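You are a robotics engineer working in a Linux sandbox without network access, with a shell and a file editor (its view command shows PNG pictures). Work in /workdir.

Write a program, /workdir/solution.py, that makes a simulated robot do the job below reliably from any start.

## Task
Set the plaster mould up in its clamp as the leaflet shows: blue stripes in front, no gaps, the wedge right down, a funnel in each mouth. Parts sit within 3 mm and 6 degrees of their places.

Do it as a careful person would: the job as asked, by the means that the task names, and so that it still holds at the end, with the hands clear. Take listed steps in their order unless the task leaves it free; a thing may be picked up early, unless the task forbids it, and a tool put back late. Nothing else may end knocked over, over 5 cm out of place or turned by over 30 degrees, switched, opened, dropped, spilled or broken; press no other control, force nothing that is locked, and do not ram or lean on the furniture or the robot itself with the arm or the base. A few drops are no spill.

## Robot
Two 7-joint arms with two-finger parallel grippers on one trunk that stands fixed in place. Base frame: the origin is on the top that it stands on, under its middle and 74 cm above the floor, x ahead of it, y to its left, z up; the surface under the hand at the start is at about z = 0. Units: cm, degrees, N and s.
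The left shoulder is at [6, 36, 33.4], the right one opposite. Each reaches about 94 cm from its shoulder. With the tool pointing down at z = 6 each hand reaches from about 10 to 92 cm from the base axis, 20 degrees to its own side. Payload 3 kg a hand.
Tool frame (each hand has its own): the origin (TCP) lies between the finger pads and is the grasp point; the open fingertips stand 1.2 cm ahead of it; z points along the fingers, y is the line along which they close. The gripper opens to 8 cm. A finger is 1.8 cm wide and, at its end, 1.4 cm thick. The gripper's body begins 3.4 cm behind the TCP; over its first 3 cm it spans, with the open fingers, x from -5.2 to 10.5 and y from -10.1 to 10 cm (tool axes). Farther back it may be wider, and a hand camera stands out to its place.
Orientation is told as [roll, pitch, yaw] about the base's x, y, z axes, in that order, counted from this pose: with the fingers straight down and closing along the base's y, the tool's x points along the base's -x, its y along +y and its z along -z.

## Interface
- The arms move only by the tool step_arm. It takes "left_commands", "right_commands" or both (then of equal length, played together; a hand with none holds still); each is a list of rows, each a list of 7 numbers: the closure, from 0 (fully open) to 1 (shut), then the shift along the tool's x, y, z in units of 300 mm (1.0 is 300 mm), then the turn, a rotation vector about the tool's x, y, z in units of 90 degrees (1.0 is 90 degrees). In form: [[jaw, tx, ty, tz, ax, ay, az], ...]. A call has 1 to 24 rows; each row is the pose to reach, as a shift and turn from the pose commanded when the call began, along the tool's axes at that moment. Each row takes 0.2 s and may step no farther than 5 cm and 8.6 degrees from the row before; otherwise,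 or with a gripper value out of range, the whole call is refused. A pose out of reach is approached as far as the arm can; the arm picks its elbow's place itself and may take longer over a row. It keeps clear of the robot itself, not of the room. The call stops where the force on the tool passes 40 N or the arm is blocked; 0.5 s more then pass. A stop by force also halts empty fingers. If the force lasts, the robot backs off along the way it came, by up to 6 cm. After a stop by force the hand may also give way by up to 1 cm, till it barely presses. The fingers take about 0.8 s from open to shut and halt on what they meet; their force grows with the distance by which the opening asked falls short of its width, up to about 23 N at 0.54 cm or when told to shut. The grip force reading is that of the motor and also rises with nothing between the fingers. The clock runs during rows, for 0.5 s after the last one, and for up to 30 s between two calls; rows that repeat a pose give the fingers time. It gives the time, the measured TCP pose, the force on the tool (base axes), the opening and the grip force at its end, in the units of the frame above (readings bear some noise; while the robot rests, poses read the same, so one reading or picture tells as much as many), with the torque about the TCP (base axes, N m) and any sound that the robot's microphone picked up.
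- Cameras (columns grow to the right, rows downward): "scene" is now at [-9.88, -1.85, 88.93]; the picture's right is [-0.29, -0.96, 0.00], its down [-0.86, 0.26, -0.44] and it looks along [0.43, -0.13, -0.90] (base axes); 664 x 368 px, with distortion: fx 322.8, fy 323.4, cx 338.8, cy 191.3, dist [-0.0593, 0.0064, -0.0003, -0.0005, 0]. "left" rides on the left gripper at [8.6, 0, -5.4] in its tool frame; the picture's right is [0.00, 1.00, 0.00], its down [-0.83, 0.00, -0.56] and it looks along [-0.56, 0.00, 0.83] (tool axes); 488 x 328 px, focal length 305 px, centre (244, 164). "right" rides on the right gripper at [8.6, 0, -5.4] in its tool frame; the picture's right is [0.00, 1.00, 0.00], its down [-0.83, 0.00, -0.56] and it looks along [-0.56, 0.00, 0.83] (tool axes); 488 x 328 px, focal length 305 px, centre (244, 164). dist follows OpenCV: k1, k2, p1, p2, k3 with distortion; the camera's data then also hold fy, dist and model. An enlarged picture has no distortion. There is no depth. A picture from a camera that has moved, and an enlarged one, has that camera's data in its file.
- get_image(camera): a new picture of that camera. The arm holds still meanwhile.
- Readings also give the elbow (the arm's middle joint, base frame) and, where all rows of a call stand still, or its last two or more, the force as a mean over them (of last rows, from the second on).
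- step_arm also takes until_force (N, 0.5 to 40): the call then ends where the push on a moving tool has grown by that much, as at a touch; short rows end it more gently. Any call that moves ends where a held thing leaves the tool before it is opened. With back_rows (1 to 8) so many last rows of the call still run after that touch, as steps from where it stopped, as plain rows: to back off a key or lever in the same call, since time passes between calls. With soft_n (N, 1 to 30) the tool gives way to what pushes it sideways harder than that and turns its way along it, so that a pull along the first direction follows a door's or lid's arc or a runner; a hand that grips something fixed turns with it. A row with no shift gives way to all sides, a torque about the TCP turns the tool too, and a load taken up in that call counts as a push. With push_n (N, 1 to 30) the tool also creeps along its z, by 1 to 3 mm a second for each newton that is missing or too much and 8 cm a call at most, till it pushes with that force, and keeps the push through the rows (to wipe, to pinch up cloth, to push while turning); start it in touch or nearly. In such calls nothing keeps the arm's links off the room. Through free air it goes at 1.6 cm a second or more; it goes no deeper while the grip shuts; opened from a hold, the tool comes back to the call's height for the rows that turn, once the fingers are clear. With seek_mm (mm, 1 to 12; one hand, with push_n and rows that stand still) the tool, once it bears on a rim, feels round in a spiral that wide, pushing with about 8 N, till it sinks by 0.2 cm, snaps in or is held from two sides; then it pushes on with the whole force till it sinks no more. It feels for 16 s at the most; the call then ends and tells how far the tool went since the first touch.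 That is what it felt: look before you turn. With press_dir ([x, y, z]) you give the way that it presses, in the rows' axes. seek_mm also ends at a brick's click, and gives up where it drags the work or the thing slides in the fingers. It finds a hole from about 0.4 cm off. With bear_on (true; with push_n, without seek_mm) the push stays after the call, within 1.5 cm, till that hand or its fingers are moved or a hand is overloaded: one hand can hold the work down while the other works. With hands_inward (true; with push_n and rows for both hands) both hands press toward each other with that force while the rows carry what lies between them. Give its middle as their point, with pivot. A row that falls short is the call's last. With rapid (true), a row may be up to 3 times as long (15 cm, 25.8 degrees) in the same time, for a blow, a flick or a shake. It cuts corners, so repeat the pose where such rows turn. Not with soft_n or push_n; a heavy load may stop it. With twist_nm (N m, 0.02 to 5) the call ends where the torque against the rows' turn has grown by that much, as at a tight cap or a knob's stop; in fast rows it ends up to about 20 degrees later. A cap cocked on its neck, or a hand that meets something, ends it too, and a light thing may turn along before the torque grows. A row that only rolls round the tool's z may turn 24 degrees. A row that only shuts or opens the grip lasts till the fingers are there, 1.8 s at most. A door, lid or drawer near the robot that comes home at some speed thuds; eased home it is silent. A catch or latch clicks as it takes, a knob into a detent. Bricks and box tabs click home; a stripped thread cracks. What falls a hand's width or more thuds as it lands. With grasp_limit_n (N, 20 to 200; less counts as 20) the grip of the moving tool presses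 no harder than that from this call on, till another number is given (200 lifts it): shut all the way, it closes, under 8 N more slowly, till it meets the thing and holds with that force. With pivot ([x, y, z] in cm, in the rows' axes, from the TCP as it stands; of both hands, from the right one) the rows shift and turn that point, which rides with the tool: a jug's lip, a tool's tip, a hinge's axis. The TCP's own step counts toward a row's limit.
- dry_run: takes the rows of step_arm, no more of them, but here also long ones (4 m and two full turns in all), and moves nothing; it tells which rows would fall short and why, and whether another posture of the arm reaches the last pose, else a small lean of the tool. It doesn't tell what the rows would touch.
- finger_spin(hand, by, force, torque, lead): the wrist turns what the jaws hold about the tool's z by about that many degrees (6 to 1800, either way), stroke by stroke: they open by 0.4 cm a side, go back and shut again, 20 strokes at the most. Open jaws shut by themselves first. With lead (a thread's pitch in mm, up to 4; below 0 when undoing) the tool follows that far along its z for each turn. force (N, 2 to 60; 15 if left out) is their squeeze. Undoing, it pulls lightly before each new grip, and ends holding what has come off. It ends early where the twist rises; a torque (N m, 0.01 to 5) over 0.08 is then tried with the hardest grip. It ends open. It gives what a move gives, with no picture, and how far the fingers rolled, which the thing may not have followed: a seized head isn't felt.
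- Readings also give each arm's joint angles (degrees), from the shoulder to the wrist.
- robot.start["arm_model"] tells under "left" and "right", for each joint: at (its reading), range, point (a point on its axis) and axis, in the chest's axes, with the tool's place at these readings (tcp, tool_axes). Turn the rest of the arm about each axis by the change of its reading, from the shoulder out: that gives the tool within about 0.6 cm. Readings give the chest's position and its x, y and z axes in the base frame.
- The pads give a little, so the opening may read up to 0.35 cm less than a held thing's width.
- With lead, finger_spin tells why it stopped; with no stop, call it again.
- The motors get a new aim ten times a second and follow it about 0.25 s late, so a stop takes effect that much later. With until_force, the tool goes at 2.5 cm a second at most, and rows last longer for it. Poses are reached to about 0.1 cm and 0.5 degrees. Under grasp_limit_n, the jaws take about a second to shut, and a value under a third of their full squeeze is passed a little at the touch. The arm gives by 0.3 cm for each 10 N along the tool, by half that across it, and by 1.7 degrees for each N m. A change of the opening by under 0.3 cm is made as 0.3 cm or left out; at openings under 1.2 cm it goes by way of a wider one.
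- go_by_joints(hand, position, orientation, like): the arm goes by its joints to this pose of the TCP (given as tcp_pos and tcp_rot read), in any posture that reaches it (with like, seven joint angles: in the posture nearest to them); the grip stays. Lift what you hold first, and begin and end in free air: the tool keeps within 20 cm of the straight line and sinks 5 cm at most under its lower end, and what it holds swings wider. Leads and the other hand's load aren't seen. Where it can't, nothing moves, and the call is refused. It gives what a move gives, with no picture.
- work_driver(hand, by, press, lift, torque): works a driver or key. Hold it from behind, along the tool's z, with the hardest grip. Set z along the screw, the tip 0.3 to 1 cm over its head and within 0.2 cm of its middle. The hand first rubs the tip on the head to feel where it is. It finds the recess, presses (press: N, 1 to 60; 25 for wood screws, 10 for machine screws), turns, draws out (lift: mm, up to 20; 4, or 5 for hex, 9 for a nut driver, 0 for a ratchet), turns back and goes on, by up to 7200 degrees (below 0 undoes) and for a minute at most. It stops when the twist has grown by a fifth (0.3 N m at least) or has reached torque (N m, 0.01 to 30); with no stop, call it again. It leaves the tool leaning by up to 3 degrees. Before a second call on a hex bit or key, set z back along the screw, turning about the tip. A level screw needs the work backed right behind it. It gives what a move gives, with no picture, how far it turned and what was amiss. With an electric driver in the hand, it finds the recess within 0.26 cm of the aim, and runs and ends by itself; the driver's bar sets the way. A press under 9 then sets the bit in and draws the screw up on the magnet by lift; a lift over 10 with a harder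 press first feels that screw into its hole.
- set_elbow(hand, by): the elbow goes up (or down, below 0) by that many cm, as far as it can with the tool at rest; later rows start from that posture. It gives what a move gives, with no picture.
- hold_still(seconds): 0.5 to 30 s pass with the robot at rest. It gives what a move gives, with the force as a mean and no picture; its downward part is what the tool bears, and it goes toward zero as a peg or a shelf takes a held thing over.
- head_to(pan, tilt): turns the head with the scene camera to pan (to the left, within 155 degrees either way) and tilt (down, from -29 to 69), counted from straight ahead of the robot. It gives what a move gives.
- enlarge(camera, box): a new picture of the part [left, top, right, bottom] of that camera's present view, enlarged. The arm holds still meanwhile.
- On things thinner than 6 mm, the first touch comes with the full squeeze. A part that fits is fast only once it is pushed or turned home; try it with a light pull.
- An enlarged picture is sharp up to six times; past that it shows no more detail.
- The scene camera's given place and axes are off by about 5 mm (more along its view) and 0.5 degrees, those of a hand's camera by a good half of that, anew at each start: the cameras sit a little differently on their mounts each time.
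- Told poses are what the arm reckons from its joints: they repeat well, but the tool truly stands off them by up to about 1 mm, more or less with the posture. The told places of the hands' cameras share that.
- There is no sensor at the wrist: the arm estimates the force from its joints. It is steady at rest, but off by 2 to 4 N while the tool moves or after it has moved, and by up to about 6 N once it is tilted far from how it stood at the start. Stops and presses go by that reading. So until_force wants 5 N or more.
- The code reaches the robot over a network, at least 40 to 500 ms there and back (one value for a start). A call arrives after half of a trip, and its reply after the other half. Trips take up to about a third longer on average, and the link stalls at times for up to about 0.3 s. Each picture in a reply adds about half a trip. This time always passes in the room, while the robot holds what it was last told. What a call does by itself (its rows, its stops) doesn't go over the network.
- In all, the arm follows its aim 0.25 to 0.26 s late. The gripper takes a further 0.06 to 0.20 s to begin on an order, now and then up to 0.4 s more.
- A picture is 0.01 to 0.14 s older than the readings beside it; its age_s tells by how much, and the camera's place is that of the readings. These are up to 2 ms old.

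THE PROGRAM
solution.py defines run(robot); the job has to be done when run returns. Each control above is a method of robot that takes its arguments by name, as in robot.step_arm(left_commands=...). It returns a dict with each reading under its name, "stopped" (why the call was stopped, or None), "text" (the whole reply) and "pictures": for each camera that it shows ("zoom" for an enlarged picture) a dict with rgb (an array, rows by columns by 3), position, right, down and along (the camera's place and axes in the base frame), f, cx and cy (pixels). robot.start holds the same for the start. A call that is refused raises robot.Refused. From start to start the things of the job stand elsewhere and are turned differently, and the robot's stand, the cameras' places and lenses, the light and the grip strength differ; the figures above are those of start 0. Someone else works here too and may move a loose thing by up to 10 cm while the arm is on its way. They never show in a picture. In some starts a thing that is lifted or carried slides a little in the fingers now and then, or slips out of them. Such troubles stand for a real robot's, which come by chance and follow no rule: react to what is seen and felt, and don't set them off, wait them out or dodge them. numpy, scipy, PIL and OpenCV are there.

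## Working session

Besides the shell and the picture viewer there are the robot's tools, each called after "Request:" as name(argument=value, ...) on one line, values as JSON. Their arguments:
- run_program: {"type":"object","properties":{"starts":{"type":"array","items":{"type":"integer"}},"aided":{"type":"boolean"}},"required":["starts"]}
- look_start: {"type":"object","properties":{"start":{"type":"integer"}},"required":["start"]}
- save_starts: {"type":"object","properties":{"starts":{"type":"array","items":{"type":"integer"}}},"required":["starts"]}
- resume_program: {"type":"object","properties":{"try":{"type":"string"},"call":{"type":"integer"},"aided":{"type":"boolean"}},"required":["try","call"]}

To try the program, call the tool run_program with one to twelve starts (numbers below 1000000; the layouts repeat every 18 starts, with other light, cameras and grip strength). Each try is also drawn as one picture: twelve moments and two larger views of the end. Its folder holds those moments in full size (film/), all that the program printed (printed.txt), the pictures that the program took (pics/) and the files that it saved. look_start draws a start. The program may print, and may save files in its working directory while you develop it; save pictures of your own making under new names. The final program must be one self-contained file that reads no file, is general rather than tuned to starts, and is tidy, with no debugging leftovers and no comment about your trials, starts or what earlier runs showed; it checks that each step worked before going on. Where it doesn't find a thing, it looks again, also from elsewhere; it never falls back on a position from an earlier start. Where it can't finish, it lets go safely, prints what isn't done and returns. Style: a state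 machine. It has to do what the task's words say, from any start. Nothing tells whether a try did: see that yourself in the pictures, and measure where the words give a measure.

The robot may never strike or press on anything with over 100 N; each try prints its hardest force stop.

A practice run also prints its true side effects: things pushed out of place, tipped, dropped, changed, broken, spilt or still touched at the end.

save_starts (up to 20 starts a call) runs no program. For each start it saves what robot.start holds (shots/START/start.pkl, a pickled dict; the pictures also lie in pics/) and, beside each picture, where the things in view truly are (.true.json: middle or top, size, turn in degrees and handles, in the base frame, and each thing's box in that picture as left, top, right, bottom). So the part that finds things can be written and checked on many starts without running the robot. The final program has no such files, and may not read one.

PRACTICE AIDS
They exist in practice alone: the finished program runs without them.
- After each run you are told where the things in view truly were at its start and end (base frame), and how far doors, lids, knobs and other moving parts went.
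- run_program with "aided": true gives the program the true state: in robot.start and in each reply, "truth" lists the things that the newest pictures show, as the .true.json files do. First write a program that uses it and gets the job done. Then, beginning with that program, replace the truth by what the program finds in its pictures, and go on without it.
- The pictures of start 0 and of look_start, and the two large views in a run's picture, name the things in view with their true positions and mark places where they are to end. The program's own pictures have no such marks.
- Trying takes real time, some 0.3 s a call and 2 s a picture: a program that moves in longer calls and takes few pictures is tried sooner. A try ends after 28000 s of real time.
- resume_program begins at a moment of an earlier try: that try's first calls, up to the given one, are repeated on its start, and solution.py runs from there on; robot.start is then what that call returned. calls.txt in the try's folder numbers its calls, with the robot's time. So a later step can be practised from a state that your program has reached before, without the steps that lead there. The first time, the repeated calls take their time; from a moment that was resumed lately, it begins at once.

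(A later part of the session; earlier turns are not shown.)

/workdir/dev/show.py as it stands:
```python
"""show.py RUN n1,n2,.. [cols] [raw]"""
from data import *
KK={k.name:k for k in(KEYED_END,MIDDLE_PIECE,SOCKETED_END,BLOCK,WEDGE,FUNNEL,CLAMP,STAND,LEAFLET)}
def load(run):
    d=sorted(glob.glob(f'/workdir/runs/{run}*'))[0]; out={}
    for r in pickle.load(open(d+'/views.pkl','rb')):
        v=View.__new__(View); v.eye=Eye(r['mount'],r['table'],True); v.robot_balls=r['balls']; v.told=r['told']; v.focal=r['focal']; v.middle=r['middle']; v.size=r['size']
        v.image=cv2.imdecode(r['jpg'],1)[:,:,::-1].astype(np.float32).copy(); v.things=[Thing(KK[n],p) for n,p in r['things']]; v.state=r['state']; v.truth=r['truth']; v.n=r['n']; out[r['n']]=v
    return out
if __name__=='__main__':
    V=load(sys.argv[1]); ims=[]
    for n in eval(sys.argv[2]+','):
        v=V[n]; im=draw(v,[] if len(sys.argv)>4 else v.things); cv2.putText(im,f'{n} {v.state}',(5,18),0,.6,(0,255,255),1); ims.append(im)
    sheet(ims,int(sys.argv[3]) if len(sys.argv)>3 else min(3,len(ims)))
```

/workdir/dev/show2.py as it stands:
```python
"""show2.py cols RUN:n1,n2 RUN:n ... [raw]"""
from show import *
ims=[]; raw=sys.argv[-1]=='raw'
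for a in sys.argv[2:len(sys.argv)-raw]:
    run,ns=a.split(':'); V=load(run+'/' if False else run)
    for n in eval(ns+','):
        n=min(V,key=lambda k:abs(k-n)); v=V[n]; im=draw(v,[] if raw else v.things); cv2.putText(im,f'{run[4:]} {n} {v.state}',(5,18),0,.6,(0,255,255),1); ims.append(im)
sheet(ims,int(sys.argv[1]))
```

Request:
run_program(starts=[2016,2017,2018,2019,2020,2021,2022,2023,2024,2025,2026,2030])

```text
start 2016: the program ran to its end; ended at 972 s after 483 calls; force stops 0; side effects: none; picture: runs/031_start2016/film.png
truly, at the start (base frame, cm): keyed mould end middle [20.6, -11.4, 3.9], turned -155.0 degrees; middle mould piece middle [33.1, 6.0, 3.9], turned -4.0 degrees; middle mould piece middle [41.7, -48.4, 3.9], turned 49.0 degrees; socketed mould end middle [19.1, 5.2, 3.9], turned 54.0 degrees; pressure block middle [48.8, -29.4, 3.5], turned 166.0 degrees; red wedge middle [28.9, -30.9, 5.7], turned -89.0 degrees; slip funnel middle [28.6, -12.0, 2.9], turned -89.0 degrees; slip funnel middle [28.6, -16.6, 2.9], turned -89.0 degrees; slip funnel middle [28.7, -21.2, 2.9], turned -89.0 degrees; slip funnel middle [28.8, -25.8, 2.9], turned -89.0 degrees; leaflet middle [64.5, -19.2, 13.3], turned -90.0 degrees; funnel stand middle [28.7, -21.3, 1.1], turned -89.0 degrees
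truly, at the end (base frame, cm): keyed mould end middle [39.5, -6.0, 5.1], turned -90.0 degrees; middle mould piece middle [39.4, -18.1, 5.1], turned -90.0 degrees; middle mould piece middle [39.4, -9.6, 5.1], turned -90.0 degrees; middle mould piece middle [39.4, -13.9, 5.1], turned -90.0 degrees; socketed mould end middle [39.5, -21.5, 5.1], turned -90.0 degrees; pressure block middle [39.4, -24.0, 4.7], turned 90.0 degrees; red wedge middle [39.5, -26.5, 6.4], turned -90.0 degrees; slip funnel middle [39.5, -20.0, 9.7], turned 42.0 degrees; slip funnel middle [39.5, -15.9, 9.7], turned 39.0 degrees; slip funnel middle [39.4, -11.6, 9.7], turned 48.0 degrees; slip funnel middle [39.4, -7.4, 9.7], turned -102.0 degrees
calls 483 done 11 troubles 0 moves 12 real 1756s 563MB

start 2017: the program ran to its end; ended at 988 s after 499 calls; force stops 0; side effects: none; picture: runs/031_start2017/film.png
truly, at the start (base frame, cm): keyed mould end middle [15.5, -5.4, 3.9], turned 35.0 degrees; middle mould piece middle [31.7, -32.9, 3.9], turned 130.0 degrees; middle mould piece middle [35.4, 22.2, 3.9], turned 25.0 degrees; middle mould piece middle [40.0, -37.0, 3.9], turned 99.0 degrees; socketed mould end middle [20.2, 26.0, 3.9], turned -2.0 degrees; pressure block middle [50.0, -34.8, 3.5], turned 111.0 degrees; red wedge middle [25.3, -24.0, 0.8], turned -178.0 degrees; slip funnel middle [25.8, 11.7, 2.0], turned 5.0 degrees; slip funnel middle [27.5, -2.1, 2.9], turned -90.0 degrees; slip funnel middle [27.5, -6.7, 2.9], turned -90.0 degrees; slip funnel middle [27.5, -11.3, 2.9], turned -90.0 degrees; leaflet middle [55.8, -4.1, 13.3], turned -85.0 degrees; middle fountain dish middle [48.5, 54.5, 1.3], turned -90.0 degrees; large fountain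 dish middle [34.5, 49.5, 1.3], turned -90.0 degrees
truly, at the end (base frame, cm): keyed mould end middle [39.5, 3.9, 5.1], turned -90.0 degrees; middle mould piece middle [39.5, 0.3, 5.1], turned -90.0 degrees; middle mould piece middle [39.6, -3.9, 5.1], turned -90.0 degrees; middle mould piece middle [39.5, -8.1, 5.1], turned -90.0 degrees; socketed mould end middle [39.5, -11.5, 5.1], turned -90.0 degrees; pressure block middle [39.5, -14.0, 4.7], turned 90.0 degrees; red wedge middle [39.4, -16.5, 6.4], turned -90.0 degrees; slip funnel middle [39.5, 2.6, 9.7], turned -16.0 degrees; slip funnel middle [39.5, -5.9, 9.7], turned -53.0 degrees; slip funnel middle [39.5, -10.1, 9.7], turned -139.0 degrees; slip funnel middle [39.5, -1.6, 9.7], turned -65.0 degrees
calls 499 done 11 troubles 0 moves 12 real 1688s 563MB

start 2018: the program ran to its end; ended at 971 s after 501 calls; force stops 0; side effects: none; picture: runs/031_start2018/film.png
truly, at the start (base frame, cm): keyed mould end middle [24.8, 24.3, 3.9], turned -155.0 degrees; middle mould piece middle [17.5, -21.7, 3.9], turned 170.0 degrees; middle mould piece middle [27.3, 33.1, 3.9], turned 73.0 degrees; middle mould piece middle [44.4, -31.9, 3.9], turned -137.0 degrees; socketed mould end middle [46.1, 20.3, 3.9], turned -1.0 degrees; pressure block middle [45.4, -1.7, 3.5], turned -11.0 degrees; red wedge middle [30.6, -8.5, 5.7], turned -69.0 degrees; slip funnel middle [23.9, 9.2, 2.9], turned -69.0 degrees; slip funnel middle [25.5, 4.9, 2.9], turned -69.0 degrees; slip funnel middle [27.1, 0.6, 2.9], turned -69.0 degrees; slip funnel middle [28.8, -3.7, 2.9], turned -69.0 degrees; leaflet middle [61.0, 6.6, 13.3], turned -87.0 degrees; funnel stand middle [27.2, 0.5, 1.1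], turned -69.0 degrees; large fountain dish middle [34.5, 59.5, 1.3], turned -90.0 degrees
truly, at the end (base frame, cm): keyed mould end middle [39.5, 13.9, 5.1], turned -90.0 degrees; middle mould piece middle [39.5, 1.9, 5.1], turned -90.0 degrees; middle mould piece middle [39.5, 6.1, 5.1], turned -90.0 degrees; middle mould piece middle [39.6, 10.3, 5.1], turned -90.0 degrees; socketed mould end middle [39.6, -1.5, 5.1], turned -90.0 degrees; pressure block middle [39.5, -4.0, 4.7], turned -90.0 degrees; red wedge middle [39.6, -6.5, 6.4], turned -90.0 degrees; slip funnel middle [39.5, 12.7, 9.7], turned -50.0 degrees; slip funnel middle [39.5, 8.5, 9.7], turned 55.0 degrees; slip funnel middle [39.6, 4.2, 9.7], turned 58.0 degrees; slip funnel middle [39.6, 0.0, 9.7], turned -140.0 degrees
calls 501 done 11 troubles 0 moves 12 real 1706s 563MB

start 2019: the program ran to its end; ended at 894 s after 466 calls; force stops 0; side effects: none; picture: runs/031_start2019/film.png
truly, at the start (base frame, cm): keyed mould end middle [24.3, 22.0, 3.9], turned -33.0 degrees; middle mould piece middle [32.5, -29.0, 3.9], turned 159.0 degrees; middle mould piece middle [44.4, 24.0, 3.9], turned 49.0 degrees; middle mould piece middle [45.5, -43.9, 3.9], turned -77.0 degrees; socketed mould end middle [40.9, 9.7, 3.9], turned 60.0 degrees; pressure block middle [49.6, -6.4, 3.5], turned -5.0 degrees; red wedge middle [27.5, -21.4, 5.7], turned -90.0 degrees; slip funnel middle [23.6, 5.6, 2.0], turned 39.0 degrees; slip funnel middle [27.5, -7.1, 2.9], turned -90.0 degrees; slip funnel middle [27.5, -11.7, 2.9], turned -90.0 degrees; slip funnel middle [27.5, -16.3, 2.9], turned -90.0 degrees; leaflet middle [62.9, -6.8, 13.3], turned -88.0 degrees;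 middle fountain dish middle [48.5, 49.5, 1.3], turned -90.0 degrees; large fountain dish middle [34.5, 44.5, 1.3], turned -90.0 degrees
truly, at the end (base frame, cm): keyed mould end middle [39.5, -1.1, 5.1], turned -90.0 degrees; middle mould piece middle [39.5, -13.1, 5.1], turned -90.0 degrees; middle mould piece middle [39.4, -4.7, 5.1], turned -90.0 degrees; middle mould piece middle [39.4, -8.9, 5.1], turned -90.0 degrees; socketed mould end middle [39.4, -16.5, 5.1], turned -90.0 degrees; pressure block middle [39.5, -19.0, 4.7], turned -90.0 degrees; red wedge middle [39.3, -21.5, 6.4], turned -90.0 degrees; slip funnel middle [39.5, -2.3, 9.7], turned -2.0 degrees; slip funnel middle [39.4, -10.9, 9.7], turned 27.0 degrees; slip funnel middle [39.4, -15.0, 9.7], turned -148.0 degrees; slip funnel middle [39.4, -6.6, 9.7], turned -60.0 degrees
calls 466 done 11 troubles 0 moves 11 real 1512s 563MB

start 2020: the program ran to its end; ended at 1314 s after 537 calls; force stops 0; side effects: none; picture: runs/031_start2020/film.png
truly, at the start (base frame, cm): keyed mould end middle [45.1, -41.5, 3.9], turned 177.0 degrees; middle mould piece middle [20.3, -74.4, 3.9], turned 15.0 degrees; middle mould piece middle [12.6, -15.5, 3.9], turned 25.0 degrees; middle mould piece middle [10.9, -52.0, 3.9], turned 116.0 degrees; socketed mould end middle [50.1, -31.9, 3.9], turned -169.0 degrees; pressure block middle [40.9, -81.6, 3.5], turned -131.0 degrees; red wedge middle [38.5, -71.3, 0.8], turned -126.0 degrees; slip funnel middle [22.9, -29.7, 2.9], turned -76.0 degrees; slip funnel middle [24.1, -34.2, 2.9], turned -76.0 degrees; slip funnel middle [25.2, -38.6, 2.9], turned -76.0 degrees; slip funnel middle [26.4, -43.1, 2.9], turned -76.0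 degrees; middle fountain dish middle [48.5, 14.5, 1.3], turned -90.0 degrees; leaflet middle [64.9, 32.0, 13.3], turned -90.0 degrees; large fountain dish middle [34.5, 9.5, 1.3], turned -90.0 degrees; blue underglaze pot middle [17.5, -107.8, 2.3], turned -100.0 degrees
truly, at the end (base frame, cm): keyed mould end middle [39.5, -36.0, 5.1], turned -90.0 degrees; middle mould piece middle [39.5, -39.6, 5.1], turned -90.0 degrees; middle mould piece middle [39.5, -43.9, 5.1], turned -90.0 degrees; middle mould piece middle [39.5, -48.1, 5.1], turned -90.0 degrees; socketed mould end middle [39.6, -51.5, 5.1], turned -90.0 degrees; pressure block middle [39.5, -54.0, 4.7], turned -90.0 degrees; red wedge middle [39.6, -56.5, 6.4], turned -90.0 degrees; slip funnel middle [39.6, -37.4, 9.7], turned -96.0 degrees; slip funnel middle [39.5, -41.7, 9.7], turned -54.0 degrees; slip funnel middle [39.6, -50.0, 9.7], turned -153.0 degrees
calls 537 done 11 troubles 0 moves 13 real 2362s 861MB

start 2021: the program ran to its end; ended at 1391 s after 584 calls; force stops 0; side effects: none; picture: runs/031_start2021/film.png
truly, at the start (base frame, cm): keyed mould end middle [45.8, 19.8, 3.9], turned -180.0 degrees; middle mould piece middle [16.8, -8.1, 3.9], turned -42.0 degrees; middle mould piece middle [49.7, 4.3, 3.9], turned -170.0 degrees; middle mould piece middle [47.7, -27.5, 3.9], turned -60.0 degrees; socketed mould end middle [49.6, -6.2, 3.9], turned 42.0 degrees; pressure block middle [38.4, -37.9, 3.5], turned 58.0 degrees; red wedge middle [30.8, -25.3, 0.8], turned 138.0 degrees; slip funnel middle [31.2, 11.3, 2.9], turned -96.0 degrees; slip funnel middle [30.7, 6.7, 2.9], turned -96.0 degrees; slip funnel middle [30.2, 2.2, 2.9],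 turned -96.0 degrees; slip funnel middle [29.7, -2.4, 2.9], turned -96.0 degrees; leaflet middle [64.3, 1.6, 13.3], turned -91.0 degrees; funnel stand middle [30.2, 2.1, 1.1], turned -96.0 degrees
truly, at the end (base frame, cm): keyed mould end middle [39.5, 4.0, 5.1], turned -90.0 degrees; middle mould piece middle [39.5, 0.4, 5.1], turned -90.0 degrees; middle mould piece middle [39.4, -8.0, 5.1], turned -90.0 degrees; middle mould piece middle [39.5, -3.8, 5.1], turned -90.0 degrees; socketed mould end middle [39.5, -11.5, 5.1], turned -90.0 degrees; pressure block middle [39.5, -14.0, 4.7], turned -90.0 degrees; red wedge middle [39.5, -16.5, 6.4], turned -90.0 degrees; slip funnel middle [39.4, 2.6, 9.7], turned 123.0 degrees; slip funnel middle [39.5, -1.5, 9.7], turned -127.0 degrees; slip funnel middle [39.5, -5.8, 9.7], turned -144.0 degrees; slip funnel middle [39.4, -9.9, 9.7], turned -170.0 degrees
calls 584 done 11 troubles 2 moves 13 real 2094s 588MB |0:keyed mould end is not where it was seen.x1 |1:middle mould piece slid in jaws.x1

start 2022: the program ran to its end; ended at 1023 s after 523 calls; force stops 0; side effects: none; picture: runs/031_start2022/film.png
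truly, at the start (base frame, cm): keyed mould end middle [33.1, 15.3, 3.9], turned 29.0 degrees; middle mould piece middle [16.5, -17.9, 3.9], turned 76.0 degrees; middle mould piece middle [44.9, 28.7, 3.9], turned 30.0 degrees; middle mould piece middle [31.5, -35.2, 3.9], turned 13.0 degrees; socketed mould end middle [34.7, 25.7, 3.9], turned -151.0 degrees; pressure block middle [24.2, -46.4, 3.5], turned 152.0 degrees; red wedge middle [26.8, -24.4, 0.8], turned 52.0 degrees; slip funnel middle [24.9, 5.2, 2.9], turned -77.0 degrees; slip funnel middle [26.0, 0.7, 2.9], turned -77.0 degrees; slip funnel middle [27.0, -3.8, 2.9], turned -77.0 degrees; slip funnel middle [28.1, -8.3, 2.9], turned -77.0 degrees; leaflet middle [61.5, -18.4, 13.3], turned -100.0 degrees; large fountain dish middle [34.5, 49.5, 1.3], turned -90.0 degrees; middle fountain dish middle [48.5, 54.5, 1.3], turned -90.0 degrees
truly, at the end (base frame, cm): keyed mould end middle [39.4, 3.9, 5.1], turned -90.0 degrees; middle mould piece middle [39.4, -8.1, 5.1], turned -90.0 degrees; middle mould piece middle [39.4, 0.3, 5.1], turned -90.0 degrees; middle mould piece middle [39.4, -3.9, 5.1], turned -90.0 degrees; socketed mould end middle [39.5, -11.6, 5.1], turned -90.0 degrees; pressure block middle [39.5, -14.1, 4.7], turned 90.0 degrees; red wedge middle [39.5, -16.5, 6.4], turned -90.0 degrees; slip funnel middle [39.4, -5.9, 9.7], turned 39.0 degrees; slip funnel middle [39.4, -1.7, 9.7], turned 54.0 degrees; slip funnel middle [39.4, 2.5, 9.7], turned 32.0 degrees; slip funnel middle [39.4, -10.2, 9.7], turned -131.0 degrees
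calls 523 done 11 troubles 0 moves 13 real 1678s 563MB

start 2023: the program ran to its end; ended at 964 s after 495 calls; force stops 0; side effects: none; picture: runs/031_start2023/film.png
truly, at the start (base frame, cm): keyed mould end middle [36.8, 12.5, 3.9], turned -173.0 degrees; middle mould piece middle [24.5, -3.4, 3.9], turned 9.0 degrees; middle mould piece middle [48.4, 4.0, 3.9], turned 44.0 degrees; middle mould piece middle [20.2, -38.8, 3.9], turned -8.0 degrees; socketed mould end middle [28.5, 24.8, 3.9], turned -97.0 degrees; pressure block middle [50.1, -26.0, 3.5], turned -106.0 degrees; red wedge middle [30.9, -35.0, 5.7], turned -87.0 degrees; slip funnel middle [29.6, 9.4, 2.0], turned -25.0 degrees; slip funnel middle [30.3, -20.8, 2.9], turned -87.0 degrees; slip funnel middle [30.5, -25.4, 2.9], turned -87.0 degrees; slip funnel middle [30.7, -30.0, 2.9], turned -87.0 degrees; leaflet middle [64.8, -7.2, 13.3], turned -90.0 degrees; funnel stand middle [30.5, -25.4, 1.1], turned -87.0 degrees
truly, at the end (base frame, cm): keyed mould end middle [39.5, -1.0, 5.1], turned -90.0 degrees; middle mould piece middle [39.5, -4.7, 5.1], turned -90.0 degrees; middle mould piece middle [39.5, -8.9, 5.1], turned -90.0 degrees; middle mould piece middle [39.5, -13.1, 5.1], turned -90.0 degrees; socketed mould end middle [39.5, -16.6, 5.1], turned -90.0 degrees; pressure block middle [39.5, -19.1, 4.7], turned -90.0 degrees; red wedge middle [39.6, -21.5, 6.4], turned -90.0 degrees; slip funnel middle [39.5, -6.7, 9.7], turned 47.0 degrees; slip funnel middle [39.5, -10.9, 9.7], turned -62.0 degrees; slip funnel middle [39.5, -15.0, 9.7], turned -140.0 degrees; slip funnel middle [39.4, -2.5, 9.7], turned 33.0 degrees
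calls 495 done 11 troubles 0 moves 12 real 1605s 563MB

start 2024: the program ran to its end; ended at 1166 s after 516 calls; force stops 0; side effects: none; picture: runs/031_start2024/film.png
truly, at the start (base frame, cm): keyed mould end middle [20.6, -4.9, 3.9], turned 175.0 degrees; middle mould piece middle [28.7, -30.6, 3.9], turned 82.0 degrees; middle mould piece middle [21.1, 8.6, 3.9], turned 108.0 degrees; middle mould piece middle [44.2, -36.5, 3.9], turned 40.0 degrees; socketed mould end middle [50.6, -7.3, 3.9], turned -179.0 degrees; pressure block middle [18.9, -15.7, 3.5], turned 4.0 degrees; red wedge middle [26.1, -19.7, 3.0], turned 106.0 degrees; slip funnel middle [29.5, 0.9, 2.9], turned -95.0 degrees; slip funnel middle [29.1, -3.7, 2.9], turned -95.0 degrees; slip funnel middle [28.7, -8.3, 2.9], turned -95.0 degrees; slip funnel middle [28.5, -12.8, 2.9], turned -96.0 degrees; leaflet middle [65.2, -9.2, 13.3], turned -90.0 degrees
truly, at the end (base frame, cm): keyed mould end middle [39.5, 3.9, 5.1], turned -90.0 degrees; middle mould piece middle [39.5, 0.3, 5.1], turned -90.0 degrees; middle mould piece middle [39.6, -8.1, 5.1], turned -90.0 degrees; middle mould piece middle [39.5, -3.9, 5.1], turned -90.0 degrees; socketed mould end middle [39.5, -11.5, 5.1], turned -90.0 degrees; pressure block middle [39.5, -14.0, 4.7], turned -90.0 degrees; red wedge middle [39.6, -16.5, 6.4], turned -90.0 degrees; slip funnel middle [39.5, -5.8, 9.7], turned -44.0 degrees; slip funnel middle [39.6, -10.0, 9.7], turned 159.0 degrees; slip funnel middle [39.5, -1.6, 9.7], turned 145.0 degrees; slip funnel middle [39.5, 2.6, 9.7], turned 172.0 degrees
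calls 516 done 11 troubles 0 moves 12 real 2044s 563MB

start 2025: the program ran to its end; ended at 1058 s after 502 calls; force stops 0; side effects: none; picture: runs/031_start2025/film.png
truly, at the start (base frame, cm): keyed mould end middle [35.6, 12.7, 3.9], turned 36.0 degrees; middle mould piece middle [37.2, -34.4, 3.9], turned -2.0 degrees; middle mould piece middle [31.4, 20.8, 3.9], turned 114.0 degrees; middle mould piece middle [41.6, -20.2, 3.9], turned 3.0 degrees; socketed mould end middle [29.0, 3.9, 3.9], turned 100.0 degrees; pressure block middle [27.4, -34.9, 3.5], turned -158.0 degrees; red wedge middle [26.4, -24.0, 5.7], turned -78.0 degrees; slip funnel middle [21.3, 5.1, 2.0], turned -179.0 degrees; slip funnel middle [23.5, -10.0, 2.9], turned -78.0 degrees; slip funnel middle [24.4, -14.5, 2.9], turned -78.0 degrees; slip funnel middle [25.4, -19.0, 2.9], turned -78.0 degrees; leaflet middle [55.8, -2.9, 13.3], turned -91.0 degrees; middle fountain dish middle [43.5, 49.5, 1.3], turned -90.0 degrees
truly, at the end (base frame, cm): keyed mould end middle [34.5, -1.1, 5.1], turned -90.0 degrees; middle mould piece middle [34.5, -4.7, 5.1], turned -90.0 degrees; middle mould piece middle [34.4, -13.1, 5.1], turned -90.0 degrees; middle mould piece middle [34.5, -8.9, 5.1], turned -90.0 degrees; socketed mould end middle [34.4, -16.5, 5.1], turned -90.0 degrees; pressure block middle [34.4, -19.0, 4.7], turned -90.0 degrees; red wedge middle [34.4, -21.5, 6.4], turned -90.0 degrees; slip funnel middle [34.5, -2.4, 9.7], turned -96.0 degrees; slip funnel middle [34.5, -6.6, 9.7], turned -109.0 degrees; slip funnel middle [34.5, -10.9, 9.7], turned 44.0 degrees; slip funnel middle [34.4, -15.1, 9.7], turned 27.0 degrees
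calls 502 done 11 troubles 0 moves 12 real 1808s 563MB

start 2026: the program ran to its end; ended at 1553 s after 737 calls; force stops 0; side effects: none; picture: runs/031_start2026/film.png
truly, at the start (base frame, cm): keyed mould end middle [20.6, 21.5, 3.9], turned 164.0 degrees; middle mould piece middle [36.1, -27.9, 3.9], turned 103.0 degrees; middle mould piece middle [29.6, 20.4, 3.9], turned -140.0 degrees; middle mould piece middle [46.8, -25.2, 3.9], turned 160.0 degrees; socketed mould end middle [38.2, 21.1, 3.9], turned -163.0 degrees; pressure block middle [23.9, -27.8, 3.5], turned -109.0 degrees; red wedge middle [26.1, -15.6, 5.7], turned -76.0 degrees; slip funnel middle [21.4, 2.7, 2.9], turned -76.0 degrees; slip funnel middle [22.6, -1.8, 2.9], turned -76.0 degrees; slip funnel middle [23.7, -6.2, 2.9], turned -76.0 degrees; slip funnel middle [24.8, -10.7, 2.9], turned -76.0 degrees; leaflet middle [63.2, -2.4, 13.3], turned -92.0 degrees; large fountain dish middle [34.5, 49.5, 1.3], turned -90.0 degrees; middle fountain dish middle [48.5, 54.5, 1.3], turned -90.0 degrees; funnel stand middle [23.7, -6.3, 1.1], turned -76.0 degrees
truly, at the end (base frame, cm): keyed mould end middle [39.4, 4.0, 5.1], turned -90.0 degrees; middle mould piece middle [39.4, 0.4, 5.1], turned -90.0 degrees; middle mould piece middle [39.5, -3.8, 5.1], turned -90.0 degrees; middle mould piece middle [39.5, -8.1, 5.1], turned -90.0 degrees; socketed mould end middle [39.5, -11.5, 5.1], turned -90.0 degrees; pressure block middle [39.5, -14.0, 4.7], turned 90.0 degrees; red wedge middle [39.5, -16.5, 6.4], turned -90.0 degrees; slip funnel middle [39.5, -5.9, 9.7], turned -92.0 degrees; slip funnel middle [39.4, -1.6, 9.7], turned -83.0 degrees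; slip funnel middle [39.4, 2.6, 9.7], turned -60.0 degrees; slip funnel middle [39.5, -10.1, 9.7], turned 177.0 degrees
calls 737 done 11 troubles 4 moves 16 real 2242s 563MB |0:keyed mould end slipped from jaws.x1 |1:middle mould piece is not where it was seen.x1 |5:pressure block slipped from jaws.x1 |5:left arm was stopped on its way: stopped (left hand): held thing left x1

start 2030: the program ran to its end; ended at 2046 s after 935 calls; force stops 0; side effects: none; picture: runs/031_start2030/film.png
truly, at the start (base frame, cm): keyed mould end middle [38.6, 13.6, 3.9], turned -125.0 degrees; middle mould piece middle [14.0, -20.9, 3.9], turned -161.0 degrees; middle mould piece middle [11.0, -6.0, 3.9], turned 174.0 degrees; middle mould piece middle [31.1, -37.4, 3.9], turned -60.0 degrees; socketed mould end middle [14.4, 1.2, 3.9], turned 71.0 degrees; pressure block middle [22.4, -27.3, 3.5], turned -79.0 degrees; red wedge middle [23.5, -16.3, 5.7], turned -89.0 degrees; slip funnel middle [15.8, 7.7, 2.0], turned -79.0 degrees; slip funnel middle [23.3, -2.1, 2.9], turned -89.0 degrees; slip funnel middle [23.4, -6.7, 2.9], turned -89.0 degrees; slip funnel middle [23.4, -11.3, 2.9], turned -89.0 degrees; leaflet middle [55.7, -14.9, 13.3], turned -92.0 degrees
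truly, at the end (base frame, cm): keyed mould end middle [34.4, 4.0, 5.1], turned -90.0 degrees; middle mould piece middle [34.5, -8.1, 5.1], turned -90.0 degrees; middle mould piece middle [34.5, 0.4, 5.1], turned -90.0 degrees; middle mould piece middle [34.5, -3.8, 5.1], turned -90.0 degrees; socketed mould end middle [34.5, -11.5, 5.1], turned -90.0 degrees; pressure block middle [34.6, -14.0, 4.7], turned -90.0 degrees; red wedge middle [34.5, -16.5, 6.4], turned -90.0 degrees; slip funnel middle [34.5, 2.6, 9.7], turned -113.0 degrees; slip funnel middle [34.6, -5.7, 9.7], turned -134.0 degrees; slip funnel middle [34.6, -10.0, 9.7], turned -131.0 degrees; slip funnel middle [34.6, -1.5, 9.7], turned -139.0 degrees
calls 935 done 11 troubles 5 moves 20 real 3143s 563MB |0:keyed mould end slid in jaws.x1 |1:middle mould piece slipped from jaws.x1 |2:middle mould piece slipped from jaws.x1 |3:middle mould piece slipped from jaws.x1 |6:wedge slipped from jaws.x1
```

View /workdir/runs/031_start2020/film.png

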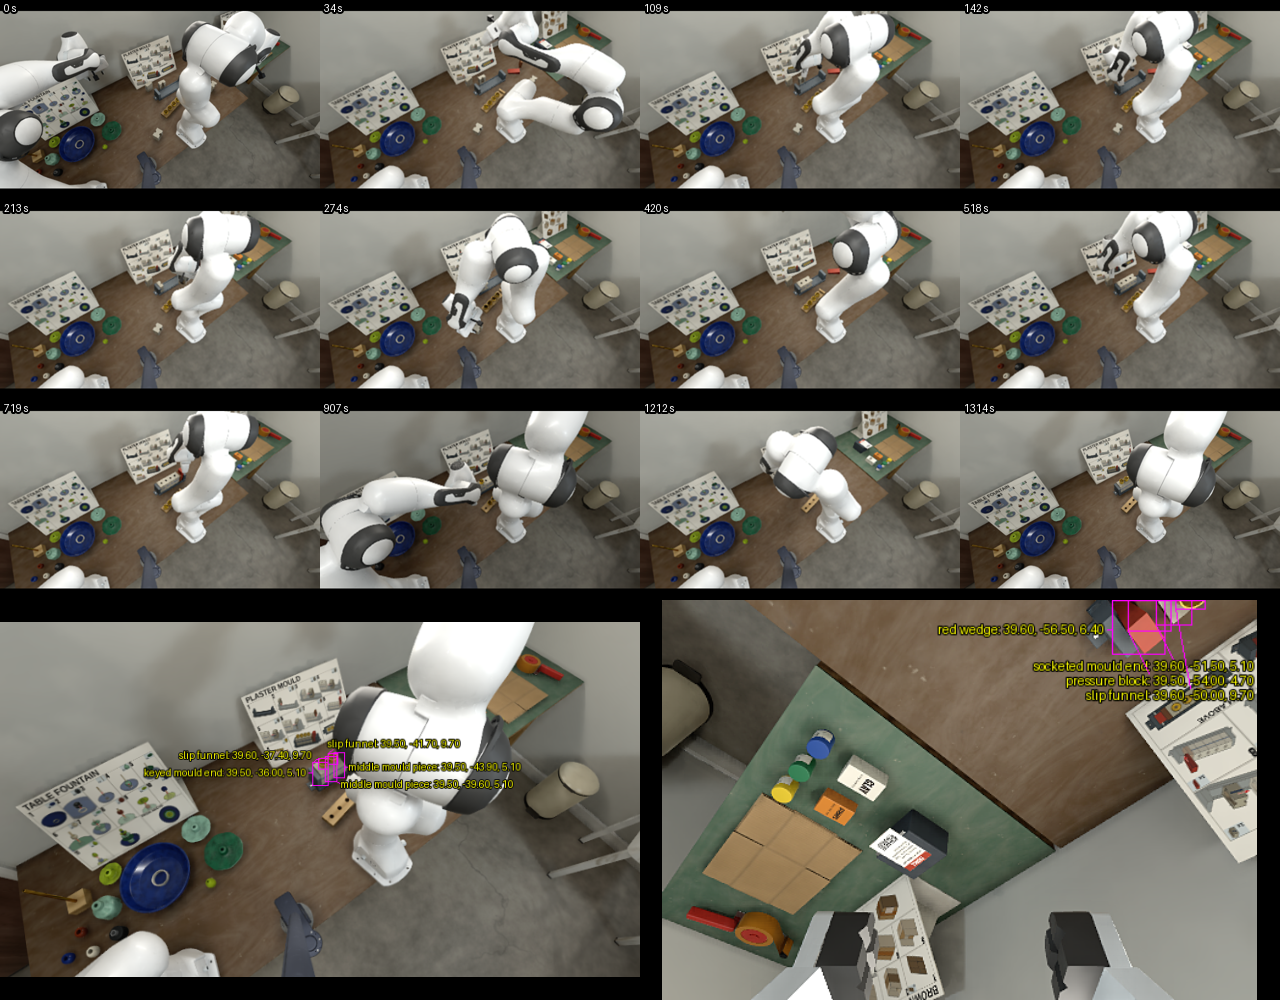

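```bash
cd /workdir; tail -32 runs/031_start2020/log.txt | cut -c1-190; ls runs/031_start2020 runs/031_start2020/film
```

```text
   clamp [ 39.55 -34.5    0.04] -89.88
== release #526
  #527 t1291 step r [0 0 0]  p[39.54, -49.8, 11.45] r[0.2, -22.1, 105.1] F[-0.6, 0.2, -1.2] w4.74   
  #528 t1293 step r [-3.39  0.03 -8.34]  p[39.48, -49.74, 20.44] r[0.2, -22.0, 105.1] F[-0.1, 0.1, -1.1] w4.74   
== verify #528
  #530 look F[-0.2  0.  -1. ] p[ 39.49 -49.73  20.42]
    in_place funnel[15.6   0.05  7.7 ][ 0.2 -0.1 -1.3] 0.05 True 
    agreement funnel 0.96
   clamp [ 39.56 -34.51   0.11] -89.88
== tick_off #530
== choose #530
  0s step10 right funnel[15.6  0.   7.7][0. 0. 0.] final[ 40. -50.] cost7.1 grasp[-0.38 -0.01  3.73] z[-0.37 -0.01 -0.93] x[ 0.93 -0.   -0.37]
== inspect #530
  #531 t1301 go_b r 5.0  p[34.31, -42.88, 24.34] r[0.2, 4.2, -24.8] F[-1.2, 0.6, -1.2] w4.74  q[47, -74, -62, 162, -55, 85, 56] 
  #533 look F[-1.4  0.5 -1.2] p[ 34.31 -42.88  24.34]
  #534 t1308 go_b r 1.0  p[34.68, -55.93, 21.27] r[0.2, -15.5, 65.0] F[-1.2, 0.6, -1.5] w4.74  q[-41, -21, 1, 160, 21, 48, -120] 
  #536 look F[-1.2  0.5 -1.5] p[ 34.68 -55.93  21.26]
    in_place pressu[19.61 -0.    1.17][0.2 0.2 0. ] 0.06 True 
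    agreement pressure block 0.80
    identify wedge margin 17.1
    in_place wedge[20.55  0.02  1.17][0.  0.5 0.5] 0.10 True 
    agreement wedge 0.95
    in_place funnel[2.77 0.07 7.72][ 0.5  3.  -1.9] 0.24 True 
    agreement funnel 0.89
    in_place funnel[7.09 0.03 7.71][1.  1.9 6.9] 0.12 True 
    agreement funnel 0.90
    in_place funnel[11.4   0.03  7.61][ 0.1 -1.3 -2.7] 0.13 True 
    agreement funnel 0.88
    in_place funnel[15.52  0.08  7.7 ][ 1.   0.6 -0.5] 0.11 True 
    agreement funnel 0.99
== finish #536
  #537 t1314 go_b r 2.0  p[19.89, -68.7, 58.98] r[-1.7, -4.6, -47.0] F[-2.4, -1.1, -2.6] w4.74  q[-65, -35, -1, 115, -1, 95, -19] 
runs/031_start2020:
calls.txt
film
film.png
log.txt
pics
printed.txt
solution.py
views.pkl

runs/031_start2020/film:
00_0s.png
01_34s.png
02_109s.png
03_142s.png
04_213s.png
05_274s.png
06_420s.png
07_518s.png
08_719s.png
09_907s.png
10_1212s.png
11_1314s.png
```

```bash
cd /workdir/dev && python3 show2.py 2 031_start2020:533,536 raw; grep -h "!!" ../runs/031_start2026/log.txt | cut -c1-200; grep -n "stopped on its way" -B14 ../runs/031_start2026/log.txt | cut -c1-200
```

```text
!! Trouble: the keyed mould end slipped from the jaws.
!! Trouble: the middle mould piece is not where it was seen.
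!! Trouble: the pressure block slipped from the jaws.
!! Trouble: the left arm was stopped on its way: stopped (left hand): the held thing left the tool; the commanded pose is now the measured one.
564-  #437 t944 step l [ 0.05 -0.01 -0.05] {'until_force': 8} p[42.27, 18.39, 2.05] r[2.0, 49.9, 94.5] F[-0.5, -0.5, -0.1] w7.6   
565-   pressu[-14.76   2.68   0.97][106.7 -89.2  76.5] 
566-== grip #437
567-  #438 t946 step l [0 0 0]  p[42.26, 18.38, 2.04] r[2.0, 49.9, 94.4] F[-0.4, -0.4, 0.2] w5.59   
568-  #439 t948 step l [ 1.91  0.06 -1.61] {'until_force': 15} p[42.25, 18.36, 4.5] r[2.0, 49.9, 94.4] F[-1.0, -1.4, -0.7] w5.59   
569-== carry #439
570-  #441 look F[-1.  -1.4 -0.8] p[42.26 18.37  4.49]
571-   hold d [ 0.03 -0.02  0.02] [-0.  0. -0.] 
572-  #443 look F[-1.  -1.4 -0.7] p[42.26 18.37  4.49]
573-   hold d [ 0.01 -0.    0.03] [-0. -0.  0.] 
574-  #444 t955 step l [ 5.    0.15 -4.21] {'until_force': 15} p[42.19, 18.34, 11.04] r[2.0, 49.9, 94.4] F[-1.7, -0.2, -1.1] w5.59   
575-  #446 look F[-1.7 -0.3 -1.3] p[42.19 18.33 11.06]
576-   hold d [0.02 0.01 0.01] [-0.  0.  0.] 
577-  #447 t959 go_b l 0.0  p[42.15, 18.41, 18.07] r[2.1, 49.9, 94.8] F[-2.0, -0.5, -0.3] w0.46 stopped (left hand): the held thing left the tool; the commanded pose is now the measured one q[-90, 47,
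578:!! Trouble: the left arm was stopped on its way: stopped (left hand): the held thing left the tool; the commanded pose is now the measured one.
```

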